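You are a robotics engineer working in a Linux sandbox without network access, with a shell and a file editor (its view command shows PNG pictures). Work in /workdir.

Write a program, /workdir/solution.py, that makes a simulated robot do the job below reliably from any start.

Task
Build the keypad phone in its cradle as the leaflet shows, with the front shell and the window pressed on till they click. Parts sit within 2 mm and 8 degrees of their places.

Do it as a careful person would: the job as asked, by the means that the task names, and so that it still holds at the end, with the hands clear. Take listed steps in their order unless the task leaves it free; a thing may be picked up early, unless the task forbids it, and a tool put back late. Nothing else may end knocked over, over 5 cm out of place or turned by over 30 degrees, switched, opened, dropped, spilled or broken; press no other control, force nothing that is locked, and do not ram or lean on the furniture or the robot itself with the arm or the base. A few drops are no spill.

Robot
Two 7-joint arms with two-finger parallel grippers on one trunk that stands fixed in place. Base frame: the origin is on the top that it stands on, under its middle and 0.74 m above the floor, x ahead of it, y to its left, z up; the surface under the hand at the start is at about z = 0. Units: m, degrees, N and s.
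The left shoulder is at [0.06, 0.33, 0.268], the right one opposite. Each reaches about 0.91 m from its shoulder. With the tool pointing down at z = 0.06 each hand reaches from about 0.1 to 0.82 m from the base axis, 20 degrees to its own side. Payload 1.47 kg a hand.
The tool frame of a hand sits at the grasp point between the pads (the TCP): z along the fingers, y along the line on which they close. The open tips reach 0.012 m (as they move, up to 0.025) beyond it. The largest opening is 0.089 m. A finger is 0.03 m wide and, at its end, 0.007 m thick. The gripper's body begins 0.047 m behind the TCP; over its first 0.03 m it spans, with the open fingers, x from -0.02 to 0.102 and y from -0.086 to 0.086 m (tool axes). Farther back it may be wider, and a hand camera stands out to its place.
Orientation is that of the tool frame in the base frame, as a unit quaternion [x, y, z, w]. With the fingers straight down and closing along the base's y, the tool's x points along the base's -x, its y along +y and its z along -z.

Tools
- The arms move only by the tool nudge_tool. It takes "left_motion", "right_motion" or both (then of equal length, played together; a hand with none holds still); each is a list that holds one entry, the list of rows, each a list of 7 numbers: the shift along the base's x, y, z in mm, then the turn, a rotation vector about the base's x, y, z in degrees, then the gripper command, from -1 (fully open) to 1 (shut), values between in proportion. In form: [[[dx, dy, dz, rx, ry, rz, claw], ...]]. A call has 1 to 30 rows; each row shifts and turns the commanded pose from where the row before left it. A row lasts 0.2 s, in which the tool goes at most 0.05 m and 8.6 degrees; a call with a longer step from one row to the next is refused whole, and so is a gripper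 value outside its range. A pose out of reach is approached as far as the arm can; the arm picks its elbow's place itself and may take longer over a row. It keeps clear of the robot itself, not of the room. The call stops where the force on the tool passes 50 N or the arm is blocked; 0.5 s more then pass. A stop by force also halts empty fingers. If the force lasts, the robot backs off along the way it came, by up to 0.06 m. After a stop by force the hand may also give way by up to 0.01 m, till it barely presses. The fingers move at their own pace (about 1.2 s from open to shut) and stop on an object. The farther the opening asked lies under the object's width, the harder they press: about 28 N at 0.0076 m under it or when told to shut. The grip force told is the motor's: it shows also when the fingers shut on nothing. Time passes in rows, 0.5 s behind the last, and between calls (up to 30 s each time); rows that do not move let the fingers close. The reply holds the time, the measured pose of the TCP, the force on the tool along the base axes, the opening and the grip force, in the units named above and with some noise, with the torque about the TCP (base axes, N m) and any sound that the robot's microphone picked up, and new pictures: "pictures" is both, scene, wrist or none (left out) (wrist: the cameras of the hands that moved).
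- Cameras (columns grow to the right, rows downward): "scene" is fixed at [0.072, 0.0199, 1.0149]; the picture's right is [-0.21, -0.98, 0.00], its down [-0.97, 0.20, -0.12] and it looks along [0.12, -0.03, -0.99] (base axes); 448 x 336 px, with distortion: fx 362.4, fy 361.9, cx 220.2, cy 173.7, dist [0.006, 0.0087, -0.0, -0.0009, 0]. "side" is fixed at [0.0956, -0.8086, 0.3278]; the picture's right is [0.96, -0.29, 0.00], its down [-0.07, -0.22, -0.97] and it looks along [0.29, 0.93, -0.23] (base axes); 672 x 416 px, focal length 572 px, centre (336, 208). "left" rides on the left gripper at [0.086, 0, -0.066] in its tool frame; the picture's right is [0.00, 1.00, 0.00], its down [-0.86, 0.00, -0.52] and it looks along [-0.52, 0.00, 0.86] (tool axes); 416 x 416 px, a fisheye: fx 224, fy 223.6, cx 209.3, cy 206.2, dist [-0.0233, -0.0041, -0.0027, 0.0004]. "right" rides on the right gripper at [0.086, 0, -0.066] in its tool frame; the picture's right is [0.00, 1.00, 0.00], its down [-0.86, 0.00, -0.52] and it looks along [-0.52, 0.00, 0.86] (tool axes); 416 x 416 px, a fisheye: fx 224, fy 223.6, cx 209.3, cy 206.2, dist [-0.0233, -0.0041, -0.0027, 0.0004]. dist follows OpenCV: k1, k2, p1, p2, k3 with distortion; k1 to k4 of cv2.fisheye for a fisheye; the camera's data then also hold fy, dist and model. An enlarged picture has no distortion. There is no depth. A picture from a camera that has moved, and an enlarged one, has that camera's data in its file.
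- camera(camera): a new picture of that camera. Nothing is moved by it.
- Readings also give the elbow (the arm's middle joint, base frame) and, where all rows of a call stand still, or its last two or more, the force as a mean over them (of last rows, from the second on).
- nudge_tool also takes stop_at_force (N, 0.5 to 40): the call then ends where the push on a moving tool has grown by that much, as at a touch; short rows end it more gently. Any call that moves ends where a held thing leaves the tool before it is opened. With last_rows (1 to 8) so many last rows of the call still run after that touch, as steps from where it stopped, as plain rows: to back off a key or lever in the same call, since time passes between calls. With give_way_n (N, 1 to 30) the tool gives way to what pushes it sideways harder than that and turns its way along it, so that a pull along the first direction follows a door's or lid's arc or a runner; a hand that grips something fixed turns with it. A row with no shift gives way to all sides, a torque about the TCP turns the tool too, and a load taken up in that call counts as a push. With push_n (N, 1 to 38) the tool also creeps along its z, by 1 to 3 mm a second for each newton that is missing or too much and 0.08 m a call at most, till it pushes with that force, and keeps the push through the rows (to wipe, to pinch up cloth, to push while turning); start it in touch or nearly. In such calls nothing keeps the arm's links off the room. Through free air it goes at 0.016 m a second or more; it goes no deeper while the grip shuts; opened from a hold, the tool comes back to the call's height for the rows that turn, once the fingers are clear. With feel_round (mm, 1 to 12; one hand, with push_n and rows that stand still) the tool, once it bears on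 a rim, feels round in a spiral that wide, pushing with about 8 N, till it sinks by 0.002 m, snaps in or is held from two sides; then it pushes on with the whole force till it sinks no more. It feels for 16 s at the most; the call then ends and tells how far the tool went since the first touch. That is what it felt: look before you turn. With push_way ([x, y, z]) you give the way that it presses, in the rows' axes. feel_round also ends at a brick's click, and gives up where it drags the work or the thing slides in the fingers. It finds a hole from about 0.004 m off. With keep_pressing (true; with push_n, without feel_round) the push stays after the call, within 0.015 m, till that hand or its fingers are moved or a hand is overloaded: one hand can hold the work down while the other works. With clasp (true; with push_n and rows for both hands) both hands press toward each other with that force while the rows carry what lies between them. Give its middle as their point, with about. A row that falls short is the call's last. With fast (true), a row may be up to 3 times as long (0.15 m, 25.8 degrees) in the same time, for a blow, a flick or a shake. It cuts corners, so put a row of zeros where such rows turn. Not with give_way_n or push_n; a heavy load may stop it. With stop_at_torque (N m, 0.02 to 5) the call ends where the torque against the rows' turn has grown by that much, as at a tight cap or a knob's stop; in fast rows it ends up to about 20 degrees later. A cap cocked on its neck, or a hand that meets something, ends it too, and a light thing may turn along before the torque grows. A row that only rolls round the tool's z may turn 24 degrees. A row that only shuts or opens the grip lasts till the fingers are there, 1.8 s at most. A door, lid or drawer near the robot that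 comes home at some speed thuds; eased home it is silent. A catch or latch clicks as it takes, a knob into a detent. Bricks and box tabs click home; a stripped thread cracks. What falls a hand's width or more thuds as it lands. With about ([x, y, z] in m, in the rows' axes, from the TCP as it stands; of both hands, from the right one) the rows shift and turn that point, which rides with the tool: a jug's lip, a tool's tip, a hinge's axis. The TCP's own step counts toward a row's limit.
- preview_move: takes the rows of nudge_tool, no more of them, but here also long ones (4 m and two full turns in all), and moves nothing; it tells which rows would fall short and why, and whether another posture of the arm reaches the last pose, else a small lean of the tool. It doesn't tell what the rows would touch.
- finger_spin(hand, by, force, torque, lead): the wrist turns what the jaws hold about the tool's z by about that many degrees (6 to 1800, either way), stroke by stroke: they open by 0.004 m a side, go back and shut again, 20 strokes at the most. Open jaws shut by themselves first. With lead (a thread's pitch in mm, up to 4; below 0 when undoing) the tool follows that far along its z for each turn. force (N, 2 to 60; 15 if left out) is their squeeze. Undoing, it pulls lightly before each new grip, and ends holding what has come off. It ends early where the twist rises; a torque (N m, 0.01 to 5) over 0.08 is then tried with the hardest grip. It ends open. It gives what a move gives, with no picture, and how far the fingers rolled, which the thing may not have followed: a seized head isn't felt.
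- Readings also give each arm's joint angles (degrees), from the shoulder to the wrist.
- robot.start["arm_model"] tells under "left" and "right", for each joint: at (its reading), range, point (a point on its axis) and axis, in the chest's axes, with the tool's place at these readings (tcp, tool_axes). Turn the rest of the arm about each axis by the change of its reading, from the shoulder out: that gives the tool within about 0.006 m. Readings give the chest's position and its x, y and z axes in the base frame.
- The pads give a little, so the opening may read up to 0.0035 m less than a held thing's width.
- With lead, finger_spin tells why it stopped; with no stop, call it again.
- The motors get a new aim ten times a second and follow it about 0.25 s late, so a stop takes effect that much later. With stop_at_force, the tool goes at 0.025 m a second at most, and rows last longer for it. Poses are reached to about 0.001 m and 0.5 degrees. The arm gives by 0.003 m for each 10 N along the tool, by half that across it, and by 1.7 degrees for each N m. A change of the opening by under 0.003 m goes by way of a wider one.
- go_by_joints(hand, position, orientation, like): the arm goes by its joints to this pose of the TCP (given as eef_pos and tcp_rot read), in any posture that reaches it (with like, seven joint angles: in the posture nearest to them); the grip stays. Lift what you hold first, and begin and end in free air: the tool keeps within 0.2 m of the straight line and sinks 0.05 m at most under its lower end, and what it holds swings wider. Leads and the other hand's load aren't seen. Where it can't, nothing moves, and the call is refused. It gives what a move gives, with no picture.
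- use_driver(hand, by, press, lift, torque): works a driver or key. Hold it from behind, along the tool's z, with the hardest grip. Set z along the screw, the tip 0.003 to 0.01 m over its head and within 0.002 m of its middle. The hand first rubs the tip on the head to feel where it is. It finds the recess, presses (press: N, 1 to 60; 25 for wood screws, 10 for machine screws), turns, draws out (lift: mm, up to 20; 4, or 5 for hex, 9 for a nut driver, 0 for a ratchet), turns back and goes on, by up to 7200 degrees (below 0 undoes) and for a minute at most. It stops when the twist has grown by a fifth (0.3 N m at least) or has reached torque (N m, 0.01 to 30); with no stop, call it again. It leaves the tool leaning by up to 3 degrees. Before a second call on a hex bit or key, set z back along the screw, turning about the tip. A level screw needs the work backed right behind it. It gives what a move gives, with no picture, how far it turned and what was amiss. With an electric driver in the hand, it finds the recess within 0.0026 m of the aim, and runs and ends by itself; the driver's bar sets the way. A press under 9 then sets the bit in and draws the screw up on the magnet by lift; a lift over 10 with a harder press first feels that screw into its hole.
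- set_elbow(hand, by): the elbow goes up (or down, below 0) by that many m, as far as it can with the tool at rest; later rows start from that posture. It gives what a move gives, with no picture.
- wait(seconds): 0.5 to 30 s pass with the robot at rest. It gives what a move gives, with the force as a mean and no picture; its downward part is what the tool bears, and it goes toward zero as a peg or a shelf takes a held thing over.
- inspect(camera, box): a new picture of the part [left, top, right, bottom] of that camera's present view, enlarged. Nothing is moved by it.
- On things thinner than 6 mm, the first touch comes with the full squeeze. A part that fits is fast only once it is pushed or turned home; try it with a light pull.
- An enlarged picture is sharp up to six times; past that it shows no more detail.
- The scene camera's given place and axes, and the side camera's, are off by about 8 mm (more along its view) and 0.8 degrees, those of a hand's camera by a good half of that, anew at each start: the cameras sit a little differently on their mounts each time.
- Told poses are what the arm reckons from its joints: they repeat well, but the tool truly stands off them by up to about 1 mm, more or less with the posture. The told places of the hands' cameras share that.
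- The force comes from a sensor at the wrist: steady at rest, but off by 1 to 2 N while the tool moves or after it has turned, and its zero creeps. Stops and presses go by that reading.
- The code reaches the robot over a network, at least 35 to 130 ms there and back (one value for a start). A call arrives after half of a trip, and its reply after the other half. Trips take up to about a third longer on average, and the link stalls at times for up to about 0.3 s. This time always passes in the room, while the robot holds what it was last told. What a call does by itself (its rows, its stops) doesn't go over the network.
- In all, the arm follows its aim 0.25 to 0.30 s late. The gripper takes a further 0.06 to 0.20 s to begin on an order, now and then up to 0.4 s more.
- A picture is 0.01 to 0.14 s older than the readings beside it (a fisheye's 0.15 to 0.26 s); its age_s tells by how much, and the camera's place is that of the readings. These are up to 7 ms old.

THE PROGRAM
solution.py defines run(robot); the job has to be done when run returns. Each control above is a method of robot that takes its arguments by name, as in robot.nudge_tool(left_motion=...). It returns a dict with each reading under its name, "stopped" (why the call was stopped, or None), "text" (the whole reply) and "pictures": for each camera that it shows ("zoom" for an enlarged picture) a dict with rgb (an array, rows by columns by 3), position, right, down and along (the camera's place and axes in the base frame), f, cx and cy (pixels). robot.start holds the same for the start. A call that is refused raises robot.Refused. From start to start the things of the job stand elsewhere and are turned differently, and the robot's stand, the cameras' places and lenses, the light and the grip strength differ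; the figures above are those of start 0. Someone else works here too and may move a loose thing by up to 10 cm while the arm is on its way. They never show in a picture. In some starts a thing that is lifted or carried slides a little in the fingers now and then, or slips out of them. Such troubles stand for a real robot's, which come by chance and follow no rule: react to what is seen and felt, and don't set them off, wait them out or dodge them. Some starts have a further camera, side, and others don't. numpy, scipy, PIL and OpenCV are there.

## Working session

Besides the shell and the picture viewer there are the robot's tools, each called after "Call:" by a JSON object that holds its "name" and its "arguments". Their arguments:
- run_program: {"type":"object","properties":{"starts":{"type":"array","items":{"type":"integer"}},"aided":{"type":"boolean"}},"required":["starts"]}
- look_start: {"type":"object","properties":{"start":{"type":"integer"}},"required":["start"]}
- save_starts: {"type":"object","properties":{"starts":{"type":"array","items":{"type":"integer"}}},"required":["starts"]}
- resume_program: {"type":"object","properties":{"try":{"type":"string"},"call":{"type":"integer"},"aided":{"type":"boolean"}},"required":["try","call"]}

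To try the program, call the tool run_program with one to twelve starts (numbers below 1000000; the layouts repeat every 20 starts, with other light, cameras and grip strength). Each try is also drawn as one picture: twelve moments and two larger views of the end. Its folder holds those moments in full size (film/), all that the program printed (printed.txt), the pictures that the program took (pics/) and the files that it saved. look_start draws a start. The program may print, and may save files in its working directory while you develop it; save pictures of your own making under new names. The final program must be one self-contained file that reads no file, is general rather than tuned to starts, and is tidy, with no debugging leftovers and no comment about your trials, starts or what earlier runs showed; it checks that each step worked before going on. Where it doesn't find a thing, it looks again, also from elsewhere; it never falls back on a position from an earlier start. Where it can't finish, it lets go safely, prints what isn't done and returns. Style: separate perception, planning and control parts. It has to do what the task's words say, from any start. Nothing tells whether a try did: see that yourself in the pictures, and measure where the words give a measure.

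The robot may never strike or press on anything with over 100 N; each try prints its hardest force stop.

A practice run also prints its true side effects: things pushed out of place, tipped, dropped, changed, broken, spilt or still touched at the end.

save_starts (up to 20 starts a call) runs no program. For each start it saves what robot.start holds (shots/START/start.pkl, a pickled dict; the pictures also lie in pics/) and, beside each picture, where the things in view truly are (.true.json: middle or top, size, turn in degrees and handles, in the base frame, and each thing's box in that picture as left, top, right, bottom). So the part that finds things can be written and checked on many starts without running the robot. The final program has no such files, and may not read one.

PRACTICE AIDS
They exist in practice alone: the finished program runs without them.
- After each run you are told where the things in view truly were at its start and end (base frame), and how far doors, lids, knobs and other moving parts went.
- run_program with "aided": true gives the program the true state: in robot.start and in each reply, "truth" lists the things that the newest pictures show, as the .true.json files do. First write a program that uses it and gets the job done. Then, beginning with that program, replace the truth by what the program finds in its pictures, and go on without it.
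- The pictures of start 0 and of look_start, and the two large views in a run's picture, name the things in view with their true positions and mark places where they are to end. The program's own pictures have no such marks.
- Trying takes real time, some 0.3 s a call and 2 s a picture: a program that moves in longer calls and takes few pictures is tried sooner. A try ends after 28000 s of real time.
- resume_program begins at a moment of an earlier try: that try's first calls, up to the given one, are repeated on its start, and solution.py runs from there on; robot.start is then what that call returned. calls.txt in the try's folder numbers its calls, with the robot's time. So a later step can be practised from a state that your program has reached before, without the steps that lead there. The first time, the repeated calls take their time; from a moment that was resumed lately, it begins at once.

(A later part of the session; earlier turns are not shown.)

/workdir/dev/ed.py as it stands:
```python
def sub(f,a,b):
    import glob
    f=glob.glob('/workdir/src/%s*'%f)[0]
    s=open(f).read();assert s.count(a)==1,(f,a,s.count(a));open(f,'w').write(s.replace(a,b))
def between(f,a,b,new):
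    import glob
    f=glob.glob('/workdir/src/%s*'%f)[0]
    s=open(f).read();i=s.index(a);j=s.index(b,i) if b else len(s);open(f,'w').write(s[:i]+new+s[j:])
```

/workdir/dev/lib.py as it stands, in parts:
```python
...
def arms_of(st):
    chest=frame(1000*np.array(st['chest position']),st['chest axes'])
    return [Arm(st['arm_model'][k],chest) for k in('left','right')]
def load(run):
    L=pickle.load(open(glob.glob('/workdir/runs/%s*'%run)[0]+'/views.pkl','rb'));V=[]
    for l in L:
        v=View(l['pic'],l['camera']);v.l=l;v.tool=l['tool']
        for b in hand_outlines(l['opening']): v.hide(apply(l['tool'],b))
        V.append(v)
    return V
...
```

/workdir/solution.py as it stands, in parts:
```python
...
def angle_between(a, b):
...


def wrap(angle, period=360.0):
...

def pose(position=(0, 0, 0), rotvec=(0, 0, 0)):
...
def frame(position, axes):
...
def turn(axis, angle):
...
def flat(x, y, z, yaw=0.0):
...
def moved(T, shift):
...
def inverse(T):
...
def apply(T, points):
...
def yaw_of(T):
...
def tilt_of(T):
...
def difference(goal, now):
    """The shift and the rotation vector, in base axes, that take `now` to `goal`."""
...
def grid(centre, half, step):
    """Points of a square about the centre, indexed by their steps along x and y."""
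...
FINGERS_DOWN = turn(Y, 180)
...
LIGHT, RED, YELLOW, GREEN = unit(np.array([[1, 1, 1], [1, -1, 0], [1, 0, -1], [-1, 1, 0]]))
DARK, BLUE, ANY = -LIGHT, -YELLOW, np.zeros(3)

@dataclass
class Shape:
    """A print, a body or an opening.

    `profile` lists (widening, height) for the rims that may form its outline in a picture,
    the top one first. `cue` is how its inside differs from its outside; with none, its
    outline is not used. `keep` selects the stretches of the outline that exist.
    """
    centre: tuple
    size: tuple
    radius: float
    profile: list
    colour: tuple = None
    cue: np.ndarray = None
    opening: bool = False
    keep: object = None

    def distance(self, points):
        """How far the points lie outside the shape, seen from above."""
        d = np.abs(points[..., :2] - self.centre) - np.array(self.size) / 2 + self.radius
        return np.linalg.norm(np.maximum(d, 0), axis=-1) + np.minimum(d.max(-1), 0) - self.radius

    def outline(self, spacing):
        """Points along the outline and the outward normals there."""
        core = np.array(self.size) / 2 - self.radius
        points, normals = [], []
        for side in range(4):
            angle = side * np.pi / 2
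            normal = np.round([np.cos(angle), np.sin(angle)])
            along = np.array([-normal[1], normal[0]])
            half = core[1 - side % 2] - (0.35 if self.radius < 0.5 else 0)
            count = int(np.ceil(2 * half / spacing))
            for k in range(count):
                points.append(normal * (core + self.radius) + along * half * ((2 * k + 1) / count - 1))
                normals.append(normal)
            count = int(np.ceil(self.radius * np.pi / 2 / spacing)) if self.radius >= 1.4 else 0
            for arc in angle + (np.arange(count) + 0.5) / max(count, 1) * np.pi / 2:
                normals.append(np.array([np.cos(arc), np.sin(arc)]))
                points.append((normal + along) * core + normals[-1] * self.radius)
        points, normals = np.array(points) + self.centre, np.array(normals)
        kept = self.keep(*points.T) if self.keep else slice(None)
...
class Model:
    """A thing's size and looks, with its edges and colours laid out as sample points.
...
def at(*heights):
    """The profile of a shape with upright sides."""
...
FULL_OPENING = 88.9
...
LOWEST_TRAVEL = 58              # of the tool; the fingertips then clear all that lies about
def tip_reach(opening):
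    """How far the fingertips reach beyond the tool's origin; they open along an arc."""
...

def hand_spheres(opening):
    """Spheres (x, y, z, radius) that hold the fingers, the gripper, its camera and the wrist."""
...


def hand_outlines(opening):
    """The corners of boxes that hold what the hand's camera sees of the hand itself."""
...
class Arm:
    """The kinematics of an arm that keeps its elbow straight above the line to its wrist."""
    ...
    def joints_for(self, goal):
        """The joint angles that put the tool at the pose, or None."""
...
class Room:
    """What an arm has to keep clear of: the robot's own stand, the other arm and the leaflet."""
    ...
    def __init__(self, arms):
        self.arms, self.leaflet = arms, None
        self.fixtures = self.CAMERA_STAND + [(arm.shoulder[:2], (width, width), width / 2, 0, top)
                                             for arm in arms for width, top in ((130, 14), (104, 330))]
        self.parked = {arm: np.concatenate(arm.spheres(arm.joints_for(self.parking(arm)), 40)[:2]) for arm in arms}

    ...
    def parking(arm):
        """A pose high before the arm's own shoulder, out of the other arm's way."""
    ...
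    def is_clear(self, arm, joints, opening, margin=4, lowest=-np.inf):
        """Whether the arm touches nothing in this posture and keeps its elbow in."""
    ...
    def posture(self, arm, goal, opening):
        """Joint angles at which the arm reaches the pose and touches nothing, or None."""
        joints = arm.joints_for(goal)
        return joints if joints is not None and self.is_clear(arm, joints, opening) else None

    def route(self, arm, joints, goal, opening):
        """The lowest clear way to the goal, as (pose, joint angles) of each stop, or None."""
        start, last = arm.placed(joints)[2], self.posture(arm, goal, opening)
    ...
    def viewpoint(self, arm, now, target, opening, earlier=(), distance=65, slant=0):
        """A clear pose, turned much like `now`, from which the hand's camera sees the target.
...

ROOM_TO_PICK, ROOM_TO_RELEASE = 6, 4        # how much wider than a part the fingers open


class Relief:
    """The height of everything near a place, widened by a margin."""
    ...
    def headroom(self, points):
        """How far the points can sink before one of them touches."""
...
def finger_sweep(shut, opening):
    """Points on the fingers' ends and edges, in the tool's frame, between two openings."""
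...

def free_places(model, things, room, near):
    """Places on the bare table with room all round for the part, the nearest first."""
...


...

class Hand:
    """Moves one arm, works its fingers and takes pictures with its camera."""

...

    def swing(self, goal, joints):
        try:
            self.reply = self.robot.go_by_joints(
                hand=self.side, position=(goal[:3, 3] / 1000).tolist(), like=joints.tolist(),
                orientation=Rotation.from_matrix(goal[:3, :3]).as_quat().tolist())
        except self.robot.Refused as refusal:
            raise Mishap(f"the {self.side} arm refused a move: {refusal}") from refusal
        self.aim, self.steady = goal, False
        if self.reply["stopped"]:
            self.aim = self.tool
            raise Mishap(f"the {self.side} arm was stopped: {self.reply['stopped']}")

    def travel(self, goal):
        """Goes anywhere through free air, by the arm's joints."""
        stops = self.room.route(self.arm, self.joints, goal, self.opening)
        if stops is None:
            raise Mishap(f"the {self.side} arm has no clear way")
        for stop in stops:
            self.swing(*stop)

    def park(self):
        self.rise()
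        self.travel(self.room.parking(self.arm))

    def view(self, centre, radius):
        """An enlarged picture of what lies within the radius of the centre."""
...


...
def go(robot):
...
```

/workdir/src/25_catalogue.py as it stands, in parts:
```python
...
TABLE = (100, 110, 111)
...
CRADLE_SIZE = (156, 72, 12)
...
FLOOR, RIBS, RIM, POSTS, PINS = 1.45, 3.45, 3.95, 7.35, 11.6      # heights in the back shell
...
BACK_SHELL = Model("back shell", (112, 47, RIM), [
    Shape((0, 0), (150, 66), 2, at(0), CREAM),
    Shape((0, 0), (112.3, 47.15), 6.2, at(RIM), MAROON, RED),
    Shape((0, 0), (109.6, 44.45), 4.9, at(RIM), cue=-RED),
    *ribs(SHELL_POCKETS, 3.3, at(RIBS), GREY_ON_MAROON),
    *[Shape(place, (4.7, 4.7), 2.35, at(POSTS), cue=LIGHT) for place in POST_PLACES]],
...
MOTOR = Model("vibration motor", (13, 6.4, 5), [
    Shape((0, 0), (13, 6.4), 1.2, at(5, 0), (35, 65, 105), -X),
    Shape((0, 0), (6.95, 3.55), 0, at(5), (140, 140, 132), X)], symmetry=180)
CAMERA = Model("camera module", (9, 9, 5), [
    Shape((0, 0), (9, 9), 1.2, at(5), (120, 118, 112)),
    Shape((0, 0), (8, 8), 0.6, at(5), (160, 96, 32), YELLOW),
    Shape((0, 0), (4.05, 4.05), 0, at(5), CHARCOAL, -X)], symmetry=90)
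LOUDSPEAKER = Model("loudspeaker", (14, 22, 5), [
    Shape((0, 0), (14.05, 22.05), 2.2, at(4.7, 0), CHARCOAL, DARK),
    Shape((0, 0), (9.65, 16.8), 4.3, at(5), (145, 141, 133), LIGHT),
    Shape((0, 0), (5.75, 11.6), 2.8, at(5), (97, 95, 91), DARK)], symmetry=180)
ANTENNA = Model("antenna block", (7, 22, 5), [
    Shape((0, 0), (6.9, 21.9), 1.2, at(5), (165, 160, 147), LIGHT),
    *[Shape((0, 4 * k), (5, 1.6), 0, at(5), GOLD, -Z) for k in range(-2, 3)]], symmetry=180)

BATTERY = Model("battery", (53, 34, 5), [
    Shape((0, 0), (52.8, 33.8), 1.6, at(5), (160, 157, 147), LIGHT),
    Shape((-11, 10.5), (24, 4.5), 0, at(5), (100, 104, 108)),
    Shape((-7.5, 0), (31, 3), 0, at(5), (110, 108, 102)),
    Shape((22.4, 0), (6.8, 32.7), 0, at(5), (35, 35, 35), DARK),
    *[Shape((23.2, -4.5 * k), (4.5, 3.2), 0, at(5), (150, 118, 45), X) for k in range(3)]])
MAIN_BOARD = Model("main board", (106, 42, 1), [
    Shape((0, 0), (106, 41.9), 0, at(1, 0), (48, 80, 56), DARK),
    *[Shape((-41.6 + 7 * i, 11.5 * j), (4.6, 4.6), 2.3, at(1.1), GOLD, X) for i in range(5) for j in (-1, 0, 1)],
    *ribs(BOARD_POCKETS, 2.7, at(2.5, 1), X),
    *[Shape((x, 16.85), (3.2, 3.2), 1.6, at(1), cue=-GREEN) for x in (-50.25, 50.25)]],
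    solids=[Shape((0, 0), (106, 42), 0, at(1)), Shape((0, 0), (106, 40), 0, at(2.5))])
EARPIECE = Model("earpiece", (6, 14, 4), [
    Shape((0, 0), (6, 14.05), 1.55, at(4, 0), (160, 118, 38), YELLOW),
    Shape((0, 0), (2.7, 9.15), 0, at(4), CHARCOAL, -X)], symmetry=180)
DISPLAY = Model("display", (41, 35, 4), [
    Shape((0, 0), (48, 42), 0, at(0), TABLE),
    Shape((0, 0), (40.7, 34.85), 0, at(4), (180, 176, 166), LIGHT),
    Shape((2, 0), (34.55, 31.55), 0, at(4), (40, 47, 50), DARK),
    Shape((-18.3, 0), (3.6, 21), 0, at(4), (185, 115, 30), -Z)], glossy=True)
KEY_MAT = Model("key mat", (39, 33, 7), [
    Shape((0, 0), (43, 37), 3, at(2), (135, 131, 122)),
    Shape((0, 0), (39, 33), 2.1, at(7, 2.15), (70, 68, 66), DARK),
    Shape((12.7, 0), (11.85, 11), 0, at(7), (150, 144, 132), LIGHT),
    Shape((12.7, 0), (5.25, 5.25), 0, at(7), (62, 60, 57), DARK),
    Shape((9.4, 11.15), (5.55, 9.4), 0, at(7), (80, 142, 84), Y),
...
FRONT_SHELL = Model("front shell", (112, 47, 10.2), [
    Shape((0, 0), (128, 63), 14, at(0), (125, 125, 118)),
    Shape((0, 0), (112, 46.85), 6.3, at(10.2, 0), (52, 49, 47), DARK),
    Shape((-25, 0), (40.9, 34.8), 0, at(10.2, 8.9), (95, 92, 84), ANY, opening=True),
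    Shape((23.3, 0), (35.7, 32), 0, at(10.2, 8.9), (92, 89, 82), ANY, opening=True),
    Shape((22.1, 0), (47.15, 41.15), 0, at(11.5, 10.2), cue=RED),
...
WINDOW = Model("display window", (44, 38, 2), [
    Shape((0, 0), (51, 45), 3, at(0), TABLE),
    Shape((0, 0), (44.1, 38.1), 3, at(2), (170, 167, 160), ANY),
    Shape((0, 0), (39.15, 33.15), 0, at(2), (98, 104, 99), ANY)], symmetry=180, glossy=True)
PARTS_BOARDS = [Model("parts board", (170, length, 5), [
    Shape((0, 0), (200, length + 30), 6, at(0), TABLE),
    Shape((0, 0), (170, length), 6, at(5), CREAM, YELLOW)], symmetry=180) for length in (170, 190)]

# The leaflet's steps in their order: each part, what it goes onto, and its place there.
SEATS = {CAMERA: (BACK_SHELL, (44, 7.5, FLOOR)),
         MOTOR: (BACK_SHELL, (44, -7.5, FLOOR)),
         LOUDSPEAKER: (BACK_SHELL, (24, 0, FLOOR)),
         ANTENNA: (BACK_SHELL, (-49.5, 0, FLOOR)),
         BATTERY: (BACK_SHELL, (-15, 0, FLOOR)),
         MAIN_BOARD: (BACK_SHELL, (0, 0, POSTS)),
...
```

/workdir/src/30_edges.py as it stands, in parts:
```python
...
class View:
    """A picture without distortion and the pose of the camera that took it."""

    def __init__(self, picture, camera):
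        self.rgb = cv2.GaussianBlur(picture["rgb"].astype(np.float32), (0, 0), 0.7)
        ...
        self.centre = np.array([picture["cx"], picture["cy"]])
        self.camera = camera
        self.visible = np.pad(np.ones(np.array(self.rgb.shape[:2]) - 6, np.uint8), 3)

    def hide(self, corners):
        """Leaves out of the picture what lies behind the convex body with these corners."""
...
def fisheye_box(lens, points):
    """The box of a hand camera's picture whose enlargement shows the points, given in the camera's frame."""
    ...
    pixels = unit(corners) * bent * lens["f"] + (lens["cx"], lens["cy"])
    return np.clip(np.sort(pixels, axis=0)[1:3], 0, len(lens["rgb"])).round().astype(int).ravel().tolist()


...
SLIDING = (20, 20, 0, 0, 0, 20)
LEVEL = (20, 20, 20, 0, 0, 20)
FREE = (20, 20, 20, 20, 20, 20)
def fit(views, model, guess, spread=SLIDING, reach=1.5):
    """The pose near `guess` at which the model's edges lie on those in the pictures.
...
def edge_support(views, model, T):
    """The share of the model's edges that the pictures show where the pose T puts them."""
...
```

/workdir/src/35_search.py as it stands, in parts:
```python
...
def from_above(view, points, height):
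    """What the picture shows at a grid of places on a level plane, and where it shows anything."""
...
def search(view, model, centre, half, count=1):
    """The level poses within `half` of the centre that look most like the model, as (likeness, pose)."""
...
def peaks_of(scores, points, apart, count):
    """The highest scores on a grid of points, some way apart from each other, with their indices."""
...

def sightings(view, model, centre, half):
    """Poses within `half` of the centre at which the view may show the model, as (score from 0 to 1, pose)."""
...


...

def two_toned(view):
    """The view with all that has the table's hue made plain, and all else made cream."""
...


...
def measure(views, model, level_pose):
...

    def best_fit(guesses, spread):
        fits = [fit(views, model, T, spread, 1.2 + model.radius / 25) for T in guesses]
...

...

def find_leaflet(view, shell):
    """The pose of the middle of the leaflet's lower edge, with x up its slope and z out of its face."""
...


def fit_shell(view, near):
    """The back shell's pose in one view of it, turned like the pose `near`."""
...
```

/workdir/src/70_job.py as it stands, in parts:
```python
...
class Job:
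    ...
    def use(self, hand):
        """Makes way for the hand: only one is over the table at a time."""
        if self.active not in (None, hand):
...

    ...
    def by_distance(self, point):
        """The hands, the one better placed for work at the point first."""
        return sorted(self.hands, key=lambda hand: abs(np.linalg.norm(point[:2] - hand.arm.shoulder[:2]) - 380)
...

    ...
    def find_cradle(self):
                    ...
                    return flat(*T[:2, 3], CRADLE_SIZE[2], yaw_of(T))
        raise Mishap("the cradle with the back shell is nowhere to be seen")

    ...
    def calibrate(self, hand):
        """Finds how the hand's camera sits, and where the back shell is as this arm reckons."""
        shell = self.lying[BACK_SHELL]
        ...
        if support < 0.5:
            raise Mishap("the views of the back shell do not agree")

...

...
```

```bash
cd /workdir && python3 - <<'E'
exec(open('/workdir/dev/ed.py').read())
sub('25','GOLD, -Z) for k','GOLD, YELLOW) for k')
sub('25','''# The leaflet's steps''','''# The blocks on which the flat parts are laid out.
STANDS = {model: Model("stand", (*model.size[:2] - 14, 12), [Shape((0, 0), model.size[:2] - 14, 0, at(12), TABLE, ANY)])
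          for model in (MAIN_BOARD, DISPLAY, KEY_MAT, WINDOW)}

# The leaflet's steps''')
open('src/25_catalogue.py','a').write('CLICKING = (FRONT_SHELL, WINDOW)\n')
sub('30','''and the pose of the camera that took it."""

    def __init__(self, picture, camera):''','''of what lies within `radius` of `target`, and the camera's pose."""

    def __init__(self, picture, camera, target, radius):''')
sub('30','self.camera = camera\n','self.camera, self.target, self.radius = camera, target, radius\n')
sub('30','''    return np.clip(np.sort(pixels, axis=0)[1:3], 0, len(lens["rgb"])).round().astype(int).ravel().tolist()
''','''    box = np.clip(np.sort(pixels, axis=0)[1:3], [[0], [50]], len(lens["rgb"]) - np.array([[50], [0]]))
    return box.round().astype(int).ravel().tolist()
''')
open('src/30_edges.py','a').write('''

def best_fit(views, model, guesses, spread=SLIDING, reach=1.5):
    """The best of the fits from several guesses, and its edge support."""
    fits = [fit(views, model, guess, spread, reach) for guess in guesses]
    return max(((T, edge_support(views, model, T)) for T in fits), key=lambda result: result[1])
''')
between('35','def sightings(','def two_toned','''def sightings(view, model):
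    """Poses at which the view may show the model, as (score from 0 to 1, pose)."""
    found = []
    for score, rough in search(view, model, view.target, view.radius - 5, 4):
        if score > 0.3:
            T = fit([view], model, rough, (20, 20, 4, 0, 0, 20), 1 + model.radius / 15)
            level = flat(*T[:2, 3], np.clip(T[2, 3], 0, 12), yaw_of(T)) if model.radius > 15 else rough
            found.append(((score + edge_support([view], model, T)) / 2, level))
    return found


def specks(view):
    """Places where anything small stands out from plain ground, scored like doubtful sightings."""
    points = grid(view.target, view.radius + 10, 1.0)
    image, seen = from_above(view, points, view.target[2])
    image = cv2.GaussianBlur(image, (0, 0), 1.5)
    steps = [np.round(16 * turn(Z, yaw)[0, :2]).astype(int) for yaw in range(0, 360, 30)]
    differences = np.sort([np.linalg.norm(image - np.roll(image, step, (0, 1)), axis=2) for step in steps], axis=0)
    contrast = cv2.blur(differences[1], (3, 3)) * cv2.erode(np.uint8(seen), np.ones((33, 33)), borderValue=0)
    return [(0.52 + score / 1000, flat(*points[peak], view.target[2]))
            for score, peak in peaks_of(contrast, points, 16, 8) if score > 20]


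''')
between('35','    def best_fit(guesses','def find_leaflet','''    def refined(guesses, spread):
        T = fit(views, model, best_fit(views, model, guesses, spread, 1.2 + model.radius / 25)[0], FREE, 1)
        return T, np.mean([best_fit([view], model, [T], (0.2, 0.2, 0, 0, 0, 0), 0.4)[1] for view in views])

    yaws = range(0, model.symmetry, 180)
    level = refined([guess(height, yaw) for height in range(0, 30, 3) for yaw in yaws], LEVEL)
    if level[1] > 0.85:
        return level
    guesses = [max((guess(height, yaw, axis * tilt) for height in range(28)), key=looks)
               for yaw in yaws for axis in (X, Y, -X, -Y) for tilt in (7, 15, 30, 45)]
    leaning = refined(sorted(guesses, key=looks)[-5:], FREE)
    return leaning if leaning[1] > level[1] + 0.05 else level


''')
between('55','@dataclass\nclass Grasp','def free_places','''@dataclass
class Grasp:
    """A way to take a part: the tool's pose in the part's frame, the openings before and after,
    and how far the fingertips reach below the part's top.

    With a `seat_yaw` it can also set the part into its seat, turned so, from `drop` above it.
    """
    tool: np.ndarray
    opening: float
    width: float
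    bite: float
    cost: float
    seat_yaw: float = None
    drop: float = 0.0


def pinches(model, T):
    """Frames between the highest points that fingers could pinch of the part, with y the line of
    closing. With each: the part's span along it, its width once the fingers have squared it, and
    how askew it lies to them."""
    for heading in range(0, 360, 15 if model.radius < 35 else 90):
        width, askew = model.size[1 - round(heading / 90) % 2], abs(wrap(heading, 90))
        if askew == 0:
            yield T @ pose(model.top, Z * heading), width, width, 0
        if askew <= 30 and askew + tilt_of(T) > 3:
            level = flat(*apply(T, model.top), yaw_of(T) + heading)
            _, across, heights = apply(inverse(level) @ T, model.corners).T
            low, high = across.min(), across.max()
            height = min(0, heights[across < low + 0.8].max(), heights[across > high - 0.8].max())
            yield level @ pose((0, (low + high) / 2, height)), high - low, width, askew + 1


def grasps(model, T, others, seat):
    """The ways to take the part that lies at T among `others`."""
    here, there = Relief(T[:3, 3], others, 1.2), Relief(seat[:3, 3], others, 0.8)
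    deep, to_part = max(DEEP_BITE, model.size[2] / 2), inverse(T)
    for middle, span, width, askew in (pinch for pinch in pinches(model, T) if pinch[1] < 70):
        opening = span + ROOM_TO_PICK
        closing, releasing = finger_sweep(width, opening), finger_sweep(width, width + ROOM_TO_RELEASE)
        for pitch in (0, 8, -8, 15, -15, 22, -22, 32, 45):
            seat_yaws = range(0, 360, model.symmetry) if askew == 0 and abs(pitch) < 20 else ()
            choices = {seat_yaw: [] for seat_yaw in (None, *seat_yaws)}
            for offset in np.r_[0, np.outer((-1, 1), (2, 4, 6, 8, 9, 10, 11, 12, 13)).ravel()]:
                tool = middle @ FINGERS_DOWN @ turn(Y, pitch) @ pose((offset, 0, -tip_reach(width)))
                depth = min(deep, here.headroom(apply(tool, closing)) - 0.3)
                for seat_yaw in choices if depth > 0.3 else ():
                    bite, drop, cost = depth, 0, 8
                    if seat_yaw is not None:
                        free = there.headroom(apply(seat @ turn(Z, seat_yaw) @ to_part @ tool, releasing))
                        bite = min(depth, max(free, SAFE_BITE))
                        cost = drop = max(bite - free, 0)
                    cost += ((offset / 9) ** 2 + angle_between(tool[:3, 2], -Z) / 10 + askew / 10
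                             + 0.5 * (width > min(model.size[:2])) + deep - bite + 4 * max(SAFE_BITE - bite, 0))
                    choices[seat_yaw].append(Grasp(to_part @ moved(tool, -Z * bite), opening, width, bite,
                                                   cost, seat_yaw, drop))
            yield from (min(found, key=lambda grasp: grasp.cost) for found in choices.values() if found)


def pressing_poses(model, T, others, opening):
    """Poses of the tool at which its fingertips lie on the part alone, those nearest its middle first."""
    own, around = Relief(T[:3, 3], {model: T}, 0), Relief(T[:3, 3], others, 1.3)
    tips = finger_sweep(opening, opening)
    places = sorted(itertools.product(range(-12, 13, 2), (0, -2, 2, -4, 4)), key=lambda place: np.hypot(place[0], 3 * place[1]))
    for heading in (0, 180, 90, 270):
        for x, y in places:
            tool = T @ flat(0, 0, 50, heading) @ FINGERS_DOWN @ pose((x, y, 0))
            tool = moved(tool, -Z * own.headroom(apply(tool, tips)))
            if around.headroom(apply(tool, tips)) > -0.2:
                yield np.hypot(x, 3 * y), tool
                break


''')
sub('55','''the fingers open
''','''the fingers open
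DEEP_BITE, SAFE_BITE = 4.3, 3.8             # how far below a part's top the fingertips should reach
''')
sub('50','''        self.arms, self.leaflet = arms, None
''','''        self.arms, self.leaflet = arms, None
        self.refused = []           # (arm, joint angles) that the robot would not go to
''')
sub('50','''        return joints if joints is not None and self.is_clear(arm, joints, opening) else None
''','''        if joints is None or any(who is arm and np.abs(joints - angles).max() < 6 for who, angles in self.refused):
            return None
        return joints if self.is_clear(arm, joints, opening) else None
''')
sub('50','''def hand_spheres''','''def hovering(goal):
    """The pose straight above the goal at which the hand can travel."""
    return moved(goal, Z * max(LOWEST_TRAVEL + 5 - goal[2, 3], 16))


def hand_spheres''')
E
cat > src/60_hand.py <<'E'
# --------------------------------------------------------------------------------------
# Control: one hand
# --------------------------------------------------------------------------------------

STILL = np.zeros(6)


class Mishap(Exception):
    """A step went wrong, and may be tried again."""


class Hand:
    """Moves one arm, works its fingers and takes pictures with its camera."""

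    def __init__(self, robot, side, arm, room):
        self.robot, self.side, self.arm, self.room = robot, side, arm, room
        self.reply, self.lens = robot.start, robot.start["pictures"][side]
        self.aim, self.asked_opening, self.steady = self.tool, FULL_OPENING, False
        camera = frame(1000 * np.array(self.lens["position"]), [self.lens[k] for k in ("right", "down", "along")])
        self.mount = inverse(self.tool) @ camera
        self.phone = None           # the back shell's pose as this arm reckons it
        self.load = None            # the part between the fingers
        self.clicks = 0             # how many the microphone has picked up

    @property
    def tool(self):
        return pose(1000 * np.array(self.reply[self.side + "_eef_pos"]),
                    Rotation.from_quat(self.reply[self.side + "_tcp_rot"]).as_rotvec(degrees=True))

    @property
    def joints(self):
        return np.array(self.reply[self.side + "_joint angles"], float)

    @property
    def opening(self):
        return 1000 * self.reply[self.side + "_opening"]

    def call(self, control, **arguments):
        try:
            reply = getattr(self.robot, control)(**arguments)
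        except self.robot.Refused as refusal:
            raise Mishap(f"{control} was refused: {refusal}") from refusal
        self.clicks += any(sound in str(reply.get("heard")) for sound in ("snap", "click"))
        return reply

    def act(self, control, **arguments):
        """Calls a control that gives readings. Returns why it was cut short, if it was."""
        self.reply, self.steady = self.call(control, **arguments), control == "wait"
        stopped = self.reply["stopped"]
        if stopped:
            self.aim = self.tool
        if self.load and (self.opening < self.asked_opening + 2 or "left the tool" in str(stopped)):
            lost, self.load = self.load, None
            raise Mishap(f"the {lost.name} slipped out of the fingers")
        return stopped

    def play(self, steps, **options):
        """Runs rows of shifts and turns. Returns why they were cut short, if they were."""
        claw = float(np.clip(1 - 2 * self.asked_opening / FULL_OPENING, -1, 1))
        rows = [[*map(float, step), claw] for step in steps]
        return self.act("nudge_tool", **{self.side + "_motion": [rows]}, **options)

    def move(self, goal, step=8.0, **options):
        """Goes a short way in a straight line. Returns why it was cut short, if it was."""
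        way, self.aim = difference(goal, self.aim), goal
        rows = min(int(max(np.linalg.norm(way[:3]) / step, np.linalg.norm(way[3:]) / 5)) + 1, 30)
        return self.play([way / rows] * rows, **options)

    def feel(self, goal, step=1.0):
        """Goes slowly toward the goal, and tells whether it touched something on the way."""
        return bool(self.move(goal, step, stop_at_force=3))

    def settle(self, goal, within):
        """Comes to rest at the goal, `within` so much sideways, unless it touches something.

        The arm ignores tiny steps, so each correction goes with a little hop.
        """
        touched, hop = self.feel(goal, step=4), np.r_[2 * Z, 0, 0, 0]
        for attempt in range(7):
            error = difference(goal, self.tool)
            if touched or np.linalg.norm(error[:2]) < within * (1 + 0.15 * attempt):
                break
            touched = self.play([0.7 * error + hop, -hop], stop_at_force=4)
        self.aim = self.tool if touched else goal

    def push(self, force):
        """Presses along the fingers, which already touch."""
        self.play([STILL] * 8, push_n=force)
        self.aim = self.tool

    def set_opening(self, opening):
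        self.load, self.asked_opening = None, max(opening, 0)
        self.play([STILL] * 3)

    def grip(self, model, width, **options):
        """Closes the fingers on the part, first gently and then firmly."""
        for squeeze in (2.5, 6):
            self.asked_opening = max(width - squeeze, 0)
            self.play([STILL] * 3, **options)
        if self.opening < self.asked_opening + 2:
            raise Mishap(f"the fingers did not get hold of the {model.name}")
        self.load = model

    def rise(self):
        """Goes straight up to where the hand can travel."""
        for _ in range(3):
            if self.tool[2, 3] < LOWEST_TRAVEL + 2:
                self.move(moved(self.aim, Z * (LOWEST_TRAVEL + 5 - self.tool[2, 3])))

    def posture(self, goal, opening=None):
        return self.room.posture(self.arm, goal, opening or self.opening)

    def swing(self, goal, joints):
        """Goes to the pose by the arm's joints; a posture that it does not reach is avoided for now."""
        self.room.refused.append((self.arm, joints))
        load = self.load
        try:
            stopped = self.act("go_by_joints", hand=self.side, position=(goal[:3, 3] / 1000).tolist(),
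                               orientation=Rotation.from_matrix(goal[:3, :3]).as_quat().tolist(), like=joints.tolist())
        except Mishap:
            if load is not self.load:
                self.room.refused.pop()
            raise
        if stopped:
            raise Mishap(f"the {self.side} arm was {stopped}")
        self.room.refused.pop()
        self.aim = goal

    def travel(self, goal):
        """Goes anywhere through free air."""
        self.rise()
        stops = self.room.route(self.arm, self.joints, goal, self.opening)
        if stops is None:
            raise Mishap(f"the {self.side} arm has no clear way")
        for stop in stops:
            self.swing(*stop)

    def view(self, target, radius):
        """An enlarged picture of what lies within the radius of the target."""
        if not self.steady:
            self.act("wait", seconds=0.5)
        camera = self.tool @ self.mount
        circle = [apply(flat(*target, yaw), radius * X) for yaw in range(0, 360, 30)]
        box = fisheye_box(self.lens, apply(inverse(camera), circle))
        view = View(self.call("inspect", camera=self.side, box=box)["pictures"]["zoom"], camera, target, radius)
        for body in hand_outlines(self.opening):
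            view.hide(apply(self.tool, body))
        return view
E
python3 - <<'E'
exec(open('/workdir/dev/ed.py').read())
between('60','    def swing(','    def view(','''    def swing(self, goal, joints):
        """Goes to the pose by the arm's joints."""
        stopped = self.act("go_by_joints", hand=self.side, position=(goal[:3, 3] / 1000).tolist(),
                           orientation=Rotation.from_matrix(goal[:3, :3]).as_quat().tolist(), like=joints.tolist())
        if stopped:
            raise Mishap(f"the {self.side} arm was {stopped}")
        self.aim = goal

    def travel(self, goal):
        """Goes anywhere through free air. A goal that it cannot get to is shunned for a while."""
        self.rise()
        try:
            stops = self.room.route(self.arm, self.joints, goal, self.opening)
            if stops is None:
                raise Mishap(f"the {self.side} arm has no clear way")
            for stop in stops:
                self.swing(*stop)
        except Mishap as mishap:
            if not isinstance(mishap, Slip):
                self.room.shunned.append((self.arm, goal))
            raise

''')
sub('60','''class Hand:''','''class Slip(Mishap):
    """A part fell out of the fingers."""


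class Hand:''')
sub('60','raise Mishap(f"the {lost.name}','raise Slip(f"the {lost.name}')
sub('50','self.refused = []           # (arm, joint angles) that the robot would not go to','self.shunned = []           # (arm, pose) of moves that failed')
sub('50','''        joints = arm.joints_for(goal)
        if joints is None or any(who is arm and np.abs(joints - angles).max() < 6 for who, angles in self.refused):
            return None
        return joints if self.is_clear(arm, joints, opening) else None
''','''        if any(who is arm and np.all(np.abs(difference(T, goal)) < (12, 12, 12, 6, 6, 12)) for who, T in self.shunned):
            return None
        joints = arm.joints_for(goal)
        return joints if joints is not None and self.is_clear(arm, joints, opening) else None
''')
E
rm src/70_job.py
cat > src/70_bench.py <<'E'
# --------------------------------------------------------------------------------------
# Control: looking round the bench, and keeping track of where everything is
# --------------------------------------------------------------------------------------

LOOK_OPENING = 60
SURVEY_ORDER = (MAIN_BOARD, FRONT_SHELL, BATTERY, KEY_MAT, DISPLAY, WINDOW, MOTOR, CAMERA, EARPIECE, LOUDSPEAKER, ANTENNA)


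class Bench:
    """The two hands, and what their cameras have found."""

    def __init__(self, robot):
        chest = frame(1000 * np.array(robot.start["chest position"]), robot.start["chest axes"])
        arms = {side: Arm(robot.start["arm_model"][side], chest) for side in ("left", "right")}
        self.room = Room(list(arms.values()))
        self.hands = [Hand(robot, side, arm, self.room) for side, arm in arms.items()]
        self.active = None
        self.cradle = None                           # the back shell's rough pose
        self.lying = {}                              # what lies about, in the base frame
        self.built = {BACK_SHELL: np.eye(4)}         # what sits in the phone, in the phone's frame

    def use(self, hand):
        """Makes way for the hand: only one is over the table at a time."""
        if self.active not in (None, hand):
            self.active.travel(self.room.parking(self.active.arm))
        self.active = hand
        return hand

    def things(self, hand, without=None):
        known = {**self.lying, **{model: hand.phone @ T for model, T in self.built.items()}}
        return {model: T for model, T in known.items() if model is not without}

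    def seat(self, hand, model):
        base, place = SEATS[model]
        return hand.phone @ self.built[base] @ pose(place)

    def by_ease(self, point):
        """The hands, the one better placed for work at the point first."""
        def hardship(hand):
            poses = [flat(*point[:2], LOWEST_TRAVEL, yaw) @ FINGERS_DOWN for yaw in range(0, 360, 45)]
            return (sum(hand.posture(T, LOOK_OPENING) is None for T in poses) - 2.5 * (hand is self.active)
                    + abs(np.linalg.norm(point[:2] - hand.arm.shoulder[:2]) - 420) / 100)
        return sorted(self.hands, key=hardship)

    def look(self, target, radius, hands=None, **how):
        """Takes the first of the hands that can to where it sees the target, and returns the view."""
        for hand in hands or self.by_ease(target):
            goal = self.room.viewpoint(hand.arm, hand.tool, target, LOOK_OPENING, **how)
            if goal is not None:
                self.use(hand).rise()
                if hand.asked_opening != LOOK_OPENING:
                    hand.set_opening(LOOK_OPENING)
                hand.travel(goal)
                return hand.view(target, radius)
        raise Mishap(f"no hand can get a look at {target.round()}")

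    def clear_hands(self):
        for hand in self.hands:
            goal = self.room.parking(hand.arm)
            hand.swing(goal, hand.arm.joints_for(goal))

    def find_cradle(self):
        for x, y in itertools.product((290, 200), (0, 300, -300, 150, -150, 450)):
            view = self.look(np.array([x, y, CRADLE_SIZE[2]]), 240, distance=330, slant=5)
            score, rough = search(view, BACK_SHELL, view.target, 220)[0]
            if score > 0.7:
                view = self.look(rough[:3, 3], 90, distance=180, slant=25)
                fits = [fit_shell(view, rough @ turn(Z, yaw)) for yaw in (0, 180)]
                T, support = best_fit([view], BACK_SHELL, fits, FREE, 0.5)
                if support > 0.5:
                    self.cradle = flat(*T[:2, 3], CRADLE_SIZE[2], yaw_of(T))
                    return
        raise Mishap("the cradle with the back shell is nowhere to be seen")

    def find_leaflet(self):
        for aside in (0, 200, -200):
            view = self.look(self.cradle[:3, 3] + (200, aside, 0), 340, distance=420, slant=10)
            score, T = leaflet_in(view, self.cradle)
            if score > 22:
                self.room.leaflet = T
                return
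        raise Mishap("the leaflet is nowhere to be seen")

    def calibrate(self, hand):
        """Finds how the hand's camera sits, and where the back shell is as this arm reckons."""
        self.use(hand).set_opening(FULL_OPENING)
        goals = [self.cradle @ flat(0, 0, 58, yaw) @ FINGERS_DOWN @ pose(-ahead * X)
                 for yaw, ahead in ((0, 10), (90, 0), (90, 90), (180, 10), (270, 0), (270, 90))]
        views, tools = [], []
        for goal in sorted((T for T in goals if hand.posture(T) is not None), key=lambda T: hand.posture(T)[6]):
            hand.travel(goal)
            views.append(hand.view(self.cradle[:3, 3], 68))
            tools.append(hand.tool)
        mount, phone, support = calibrate(views, tools, hand.mount, self.cradle) if len(views) > 2 else (None, None, 0)
        if support < 0.62:
            self.cradle = self.cradle @ turn(Z, 180)
            raise Mishap("the views of the back shell do not agree")

        hand.set_opening(4)
        floor = [flat(*phone[:2, 3], CRADLE_SIZE[2], yaw_of(phone)) @ flat(-15, 0, FLOOR + tip_reach(4), yaw) @ FINGERS_DOWN
                 for yaw in (0, 180)]
        floor = max(floor, key=lambda T: -np.inf if hand.posture(T) is None else hand.posture(T)[6])
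        hand.travel(hovering(floor))
        if hand.feel(moved(floor, 4 * Z), step=4) or not hand.feel(moved(floor, -4 * Z)):
            raise Mishap("the fingers did not meet the back shell where it was seen")
        height = hand.tool[2, 3] - tip_reach(4) - FLOOR
        hand.mount, hand.phone = moved(mount, Z * (phone[2, 3] - height)), flat(*phone[:2, 3], height, yaw_of(phone))
        hand.rise()

    def stations(self):
        """Middles of areas that together cover the bench, the nearest to the hand first."""
        sides = (1, 0, -1) if self.active.side == "left" else (-1, 0, 1)
        return [np.array([300, self.cradle[1, 3] + side * 250, 5]) for side in sides]

    def scan(self, middle, slant=10):
        """One view of a wide area from high above, and enlargements of its pieces."""
        wide = self.look(middle, 240, distance=340, slant=slant)
        return [wide, *(self.active.view(middle + (x, y, 0), 100) for x in (-155, 0, 155) for y in (-130, 0, 130))]

    def candidates(self, model, views):
        """Poses at which the views may show the part, the likeliest first."""
        views = [view for view in views if (view.radius > 150) == (model.radius > 35)]
        found = [sighting for view in views for sighting in sightings(view, model)]
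        found += [speck for view in views if model.radius < 15 for speck in specks(view)]
        found = [(score - 0.3 * self.is_taken(model, T), T) for score, T in found
                 if self.room.distance(T[None, :3, 3])[0] > 2 and abs(T[1, 3] - self.cradle[1, 3]) < 520 - model.radius]
        return [T for score, T in sorted(found, key=lambda sighting: -sighting[0]) if score > 0.38]

    def is_taken(self, model, T):
        """Whether another thing of the same kind is known to lie at this place."""
        kind = PARTS_BOARDS if model in PARTS_BOARDS else [BACK_SHELL, *SEATS]
        return any(other.solids[0].distance(apply(inverse(place), T[:3, 3])) < 1
                   for other, place in self.things(self.active, without=model).items() if other in kind)

    def survey(self):
        """Notes roughly where the parts and the boards under them lie."""
        views = [view for middle in self.stations() for view in self.scan(middle)]
        plain = [two_toned(view) for view in views]
        for model in PARTS_BOARDS:
            for T in self.candidates(model, plain)[:1]:
                self.lying[model] = fit(plain, model, flat(*T[:2, 3], 0, yaw_of(T)), reach=8)
        for model in SURVEY_ORDER:
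            for T in self.candidates(model, views)[:1]:
                self.lying[model] = T
                if model in STANDS:
                    self.lying[STANDS[model]] = flat(*T[:2, 3], 0, yaw_of(T))

    def measure(self, model, near):
        """The part's pose from two close views, or None if it is not near the pose given."""
        distance = 65 + 1.3 * max(model.radius - 25, 0)
        views = [self.look(apply(near, model.top), model.radius + 12, distance=distance, slant=-12)]
        score, rough = search(views[0], model, near[:3, 3], 14)[0]
        if score < (0.45 if model.radius < 15 else 0.25):
            return None
        views.append(self.look(apply(rough, model.top), model.radius + 12, [self.active],
                               earlier=views, distance=distance, slant=33))
        T, support = measure(views, model, rough)
        if tilt_of(T) < max(2.5, 50 / model.radius):
            T = fit(views, model, flat(*(apply(T, model.top) - model.top), yaw_of(T)), LEVEL, 0.5)
        return T if support > 0.55 and T[2, 3] > -2.5 else None

    def guesses(self, model):
        """Where the part was last known, then what new looks round there and all over the bench turn up."""
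        middles = self.stations()
        if model in self.lying:
            yield self.lying[model]
            middles.insert(0, np.r_[self.lying[model][:2, 3], 5])
        for (slant, aside), middle in itertools.product(((10, 0), (25, 45)), middles):
            tried = []
            with contextlib.suppress(Mishap):
                for T in self.candidates(model, self.scan(middle + aside * X, slant)):
                    if len(tried) < 4 and all(np.linalg.norm(T[:2, 3] - place) > 10 for place in tried):
                        tried.append(T[:2, 3])
                        yield T

    def locate(self, model):
        """Finds the part, wherever it has got to, and measures its pose."""
        for guess in self.guesses(model):
            with contextlib.suppress(Mishap):
                T = self.measure(model, guess)
                if T is not None:
                    self.lying[model] = T
                    return T
        return None

    def sight_seat(self, hand, model, T):
        """Corrects the hand's reckoning of the phone by a view of the part's seat, with the part at T."""
        base, place = SEATS[model]
        view = hand.view(apply(hand.phone @ self.built[base], np.multiply(place, (0.7, 0, 1))), max(model.radius + 8, 40))
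        view.hide(apply(T, 1.03 * model.corners))
        for other in list(self.built)[list(self.built).index(base) + 1:]:
            view.hide(apply(hand.phone @ self.built[other], other.corners))
        seen, support = best_fit([view], base, [hand.phone @ self.built[base]], (1, 1, 0, 0, 0, 0.1), 1.2)
        if support > 0.35:
            hand.phone = seen @ inverse(self.built[base])

    def misfit(self, hand, model, T):
        """How far the pose T is from the part's seat: in mm sideways, and in degrees."""
        off = inverse(self.seat(hand, model)) @ T
        return np.linalg.norm(off[:2, 3]), abs(wrap(yaw_of(off), model.symmetry))

    def confirm(self, hand, model, T):
        """The part's pose as the hand sees it from where it is, given that it lies close to T."""
        view = hand.view(apply(T, model.top), model.radius + 8)
        seen, support = best_fit([view], model, [T @ pose(1.5 * way) for way in (0 * X, X, -X, Y, -Y)], reach=1.2)
        if support < 0.4:
            raise Mishap(f"the {model.name} is not where it was expected")
        return seen
E
cat > src/80_builder.py <<'E'
# --------------------------------------------------------------------------------------
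# Control: building the phone
# --------------------------------------------------------------------------------------

TRIES_PER_PART = 14
SEATED = (1.5, 6)           # how far from its seat a part may end, in mm and degrees


class Builder:
    """Takes the leaflet's steps, and checks each before the next."""

    def __init__(self, robot):
        self.bench = Bench(robot)
        self.failed_grips = []          # the tool's poses at which the present part was not got hold of

    def plan(self, model):
        """The hand and the grasp with which to take the part."""
        bench, choices = self.bench, []
        T = bench.lying[model]

        def cost(grasp):
            goal = T @ grasp.tool
            return grasp.cost + 2.5 * sum(np.linalg.norm(goal[:3, 3] - failed[:3, 3]) < 8
                                          and abs(goal[:3, 1] @ failed[:3, 1]) > 0.98 for failed in self.failed_grips)

        options = sorted(grasps(model, T, bench.things(bench.active, without=model), bench.seat(bench.active, model)), key=cost)
        for rank, hand in enumerate(bench.by_ease(T[:3, 3])):
            for grasp in options:
                places = [T] if grasp.seat_yaw is None else [T, bench.seat(hand, model) @ turn(Z, grasp.seat_yaw)]
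                goals = [place @ grasp.tool for place in places]
                if all(hand.posture(goal, grasp.opening) is not None for goal in [*goals, *map(hovering, goals)]):
                    choices.append((cost(grasp) + rank, hand, grasp))
                    break
        if not choices:
            raise Mishap(f"no hand can take the {model.name} where it lies")
        return min(choices, key=lambda choice: choice[0])[1:]

    def pick(self, hand, model, grasp):
        """Takes the part up, and returns its pose in the tool's frame."""
        bench = self.bench
        bench.use(hand).set_opening(grasp.opening)
        hand.travel(hovering(bench.lying[model] @ grasp.tool))
        T = bench.lying[model] = bench.confirm(hand, model, bench.lying[model])
        goal = T @ grasp.tool
        self.failed_grips.append(goal)
        hand.settle(goal @ pose(-(grasp.bite + 2.5) * Z), 0.6)
        scraping = grasp.bite < 3
        hand.feel(goal @ pose((1.5 if scraping else 0.2) * Z))
        if hand.tool[2, 3] - goal[2, 3] > 1.5:
            raise Mishap(f"something is in the fingers' way beside the {model.name}")
        held = inverse(hand.tool) @ T
        hand.grip(model, grasp.width, **({"push_n": 6} if scraping else {}))
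        self.failed_grips.pop()
        hand.rise()
        return moved(held, -Y * apply(held, model.top)[1])

    def lay_down(self, hand, model, grasp, held, goal):
        """Lowers the held part at the tool's pose given until it rests, and lets go."""
        hand.travel(hovering(goal))
        if not hand.feel(moved(goal, 8 * Z), step=4):
            hand.feel(moved(goal, -4 * Z))
        T = hand.tool @ held
        self.bench.lying[model] = flat(*T[:3, 3], yaw_of(T))
        hand.set_opening(grasp.opening + 2)
        hand.rise()

    def free_spot(self, hand, model, grasp, held):
        """A pose of the tool at which the held part lies on a free piece of the table."""
        bench, now = self.bench, hand.tool
        lowest = np.r_[apply(now @ held, model.corners), apply(now, finger_sweep(0, grasp.opening))][:, 2].min()
        foot = np.r_[apply(now @ held, model.top)[:2], lowest]
        places = free_places(model, bench.things(hand, without=model), bench.room, hand.phone[:3, 3])
        for place, yaw in itertools.product(places, (0, 60, -60, 120, -120, 180)):
            goal = flat(*place, yaw) @ moved(now, -foot)
            if all(hand.posture(T) is not None for T in (goal, hovering(goal))):
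                return goal
        return bench.lying[model] @ inverse(held)

    def insert(self, hand, model, grasp, held):
        """Sets the held part into its seat and lets go. Returns False, still holding it, if it will not go in."""
        bench, seat_turn = self.bench, turn(Z, grasp.seat_yaw)
        hand.travel(hovering(bench.seat(hand, model) @ seat_turn @ inverse(held)))
        view = hand.view(apply(hand.tool @ held, model.top), model.radius + 7)
        seen, support = best_fit([view], model, [hand.tool @ moved(held, slide * X) for slide in (0, -2.5, 2.5, -5, 5)],
                                 (3, 3, 0, 0.2, 0.2, 3))
        slide = difference(seen, hand.tool @ held)
        if support > 0.45:
            if np.linalg.norm(slide[:3]) > 2 or np.linalg.norm(slide[3:5]) > 3:
                return False
            held = inverse(hand.tool) @ seen
        bench.sight_seat(hand, model, hand.tool @ held)
        goal = bench.seat(hand, model) @ seat_turn @ inverse(held)
        entry = max({FRONT_SHELL: 6, MAIN_BOARD: PINS - POSTS}.get(model, RIBS - FLOOR), grasp.drop)
        for offset in (0 * X, X, -X, Y, -Y):
            aim = goal @ pose(0.8 * offset)
            hand.settle(moved(aim, (entry + 2) * Z), 0.3)
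            hand.feel(moved(aim, (grasp.drop - 1.5) * Z))
            if hand.tool[2, 3] - goal[2, 3] < grasp.drop + (2 if model in CLICKING else 1.3):
                bench.lying[model] = goal @ held
                hand.set_opening(grasp.width + ROOM_TO_RELEASE)
                hand.rise()
                return True
        return False

    def bring(self, model):
        """Takes the part to its seat, or to where it can be taken better. Tells whether it is in its seat."""
        hand, grasp = self.plan(model)
        try:
            held = self.pick(hand, model, grasp)
            if grasp.seat_yaw is None:
                self.lay_down(hand, model, grasp, held, self.free_spot(hand, model, grasp, held))
            elif self.insert(hand, model, grasp, held):
                return True
            else:
                self.lay_down(hand, model, grasp, held, self.bench.lying[model] @ inverse(held))
        except Slip:
            self.bench.lying[model] = flat(*(self.bench.lying[model][:2, 3] + hand.tool[:2, 3]) / 2, 0)
            raise
        return False

    def press_home(self, hand, model):
        """Presses on the part in its seat with the fingertips, till it clicks if it is one that does."""
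        bench = self.bench
        T = bench.lying[model] = bench.confirm(hand, model, bench.lying[model])
        if np.any(np.array(bench.misfit(hand, model, T)) > (2.5, 10)):
            raise Mishap(f"the {model.name} lies beside its seat")
        opening = 37 if model is FRONT_SHELL else max(min(model.size[:2]) - 18, 0)
        seat = flat(*bench.seat(hand, model)[:3, 3], yaw_of(T))
        choices = [(aside + abs(hand.posture(goal)[6] - hand.joints[6]) / 12, goal)
                   for aside, goal in pressing_poses(model, seat, bench.things(hand, without=model), opening)
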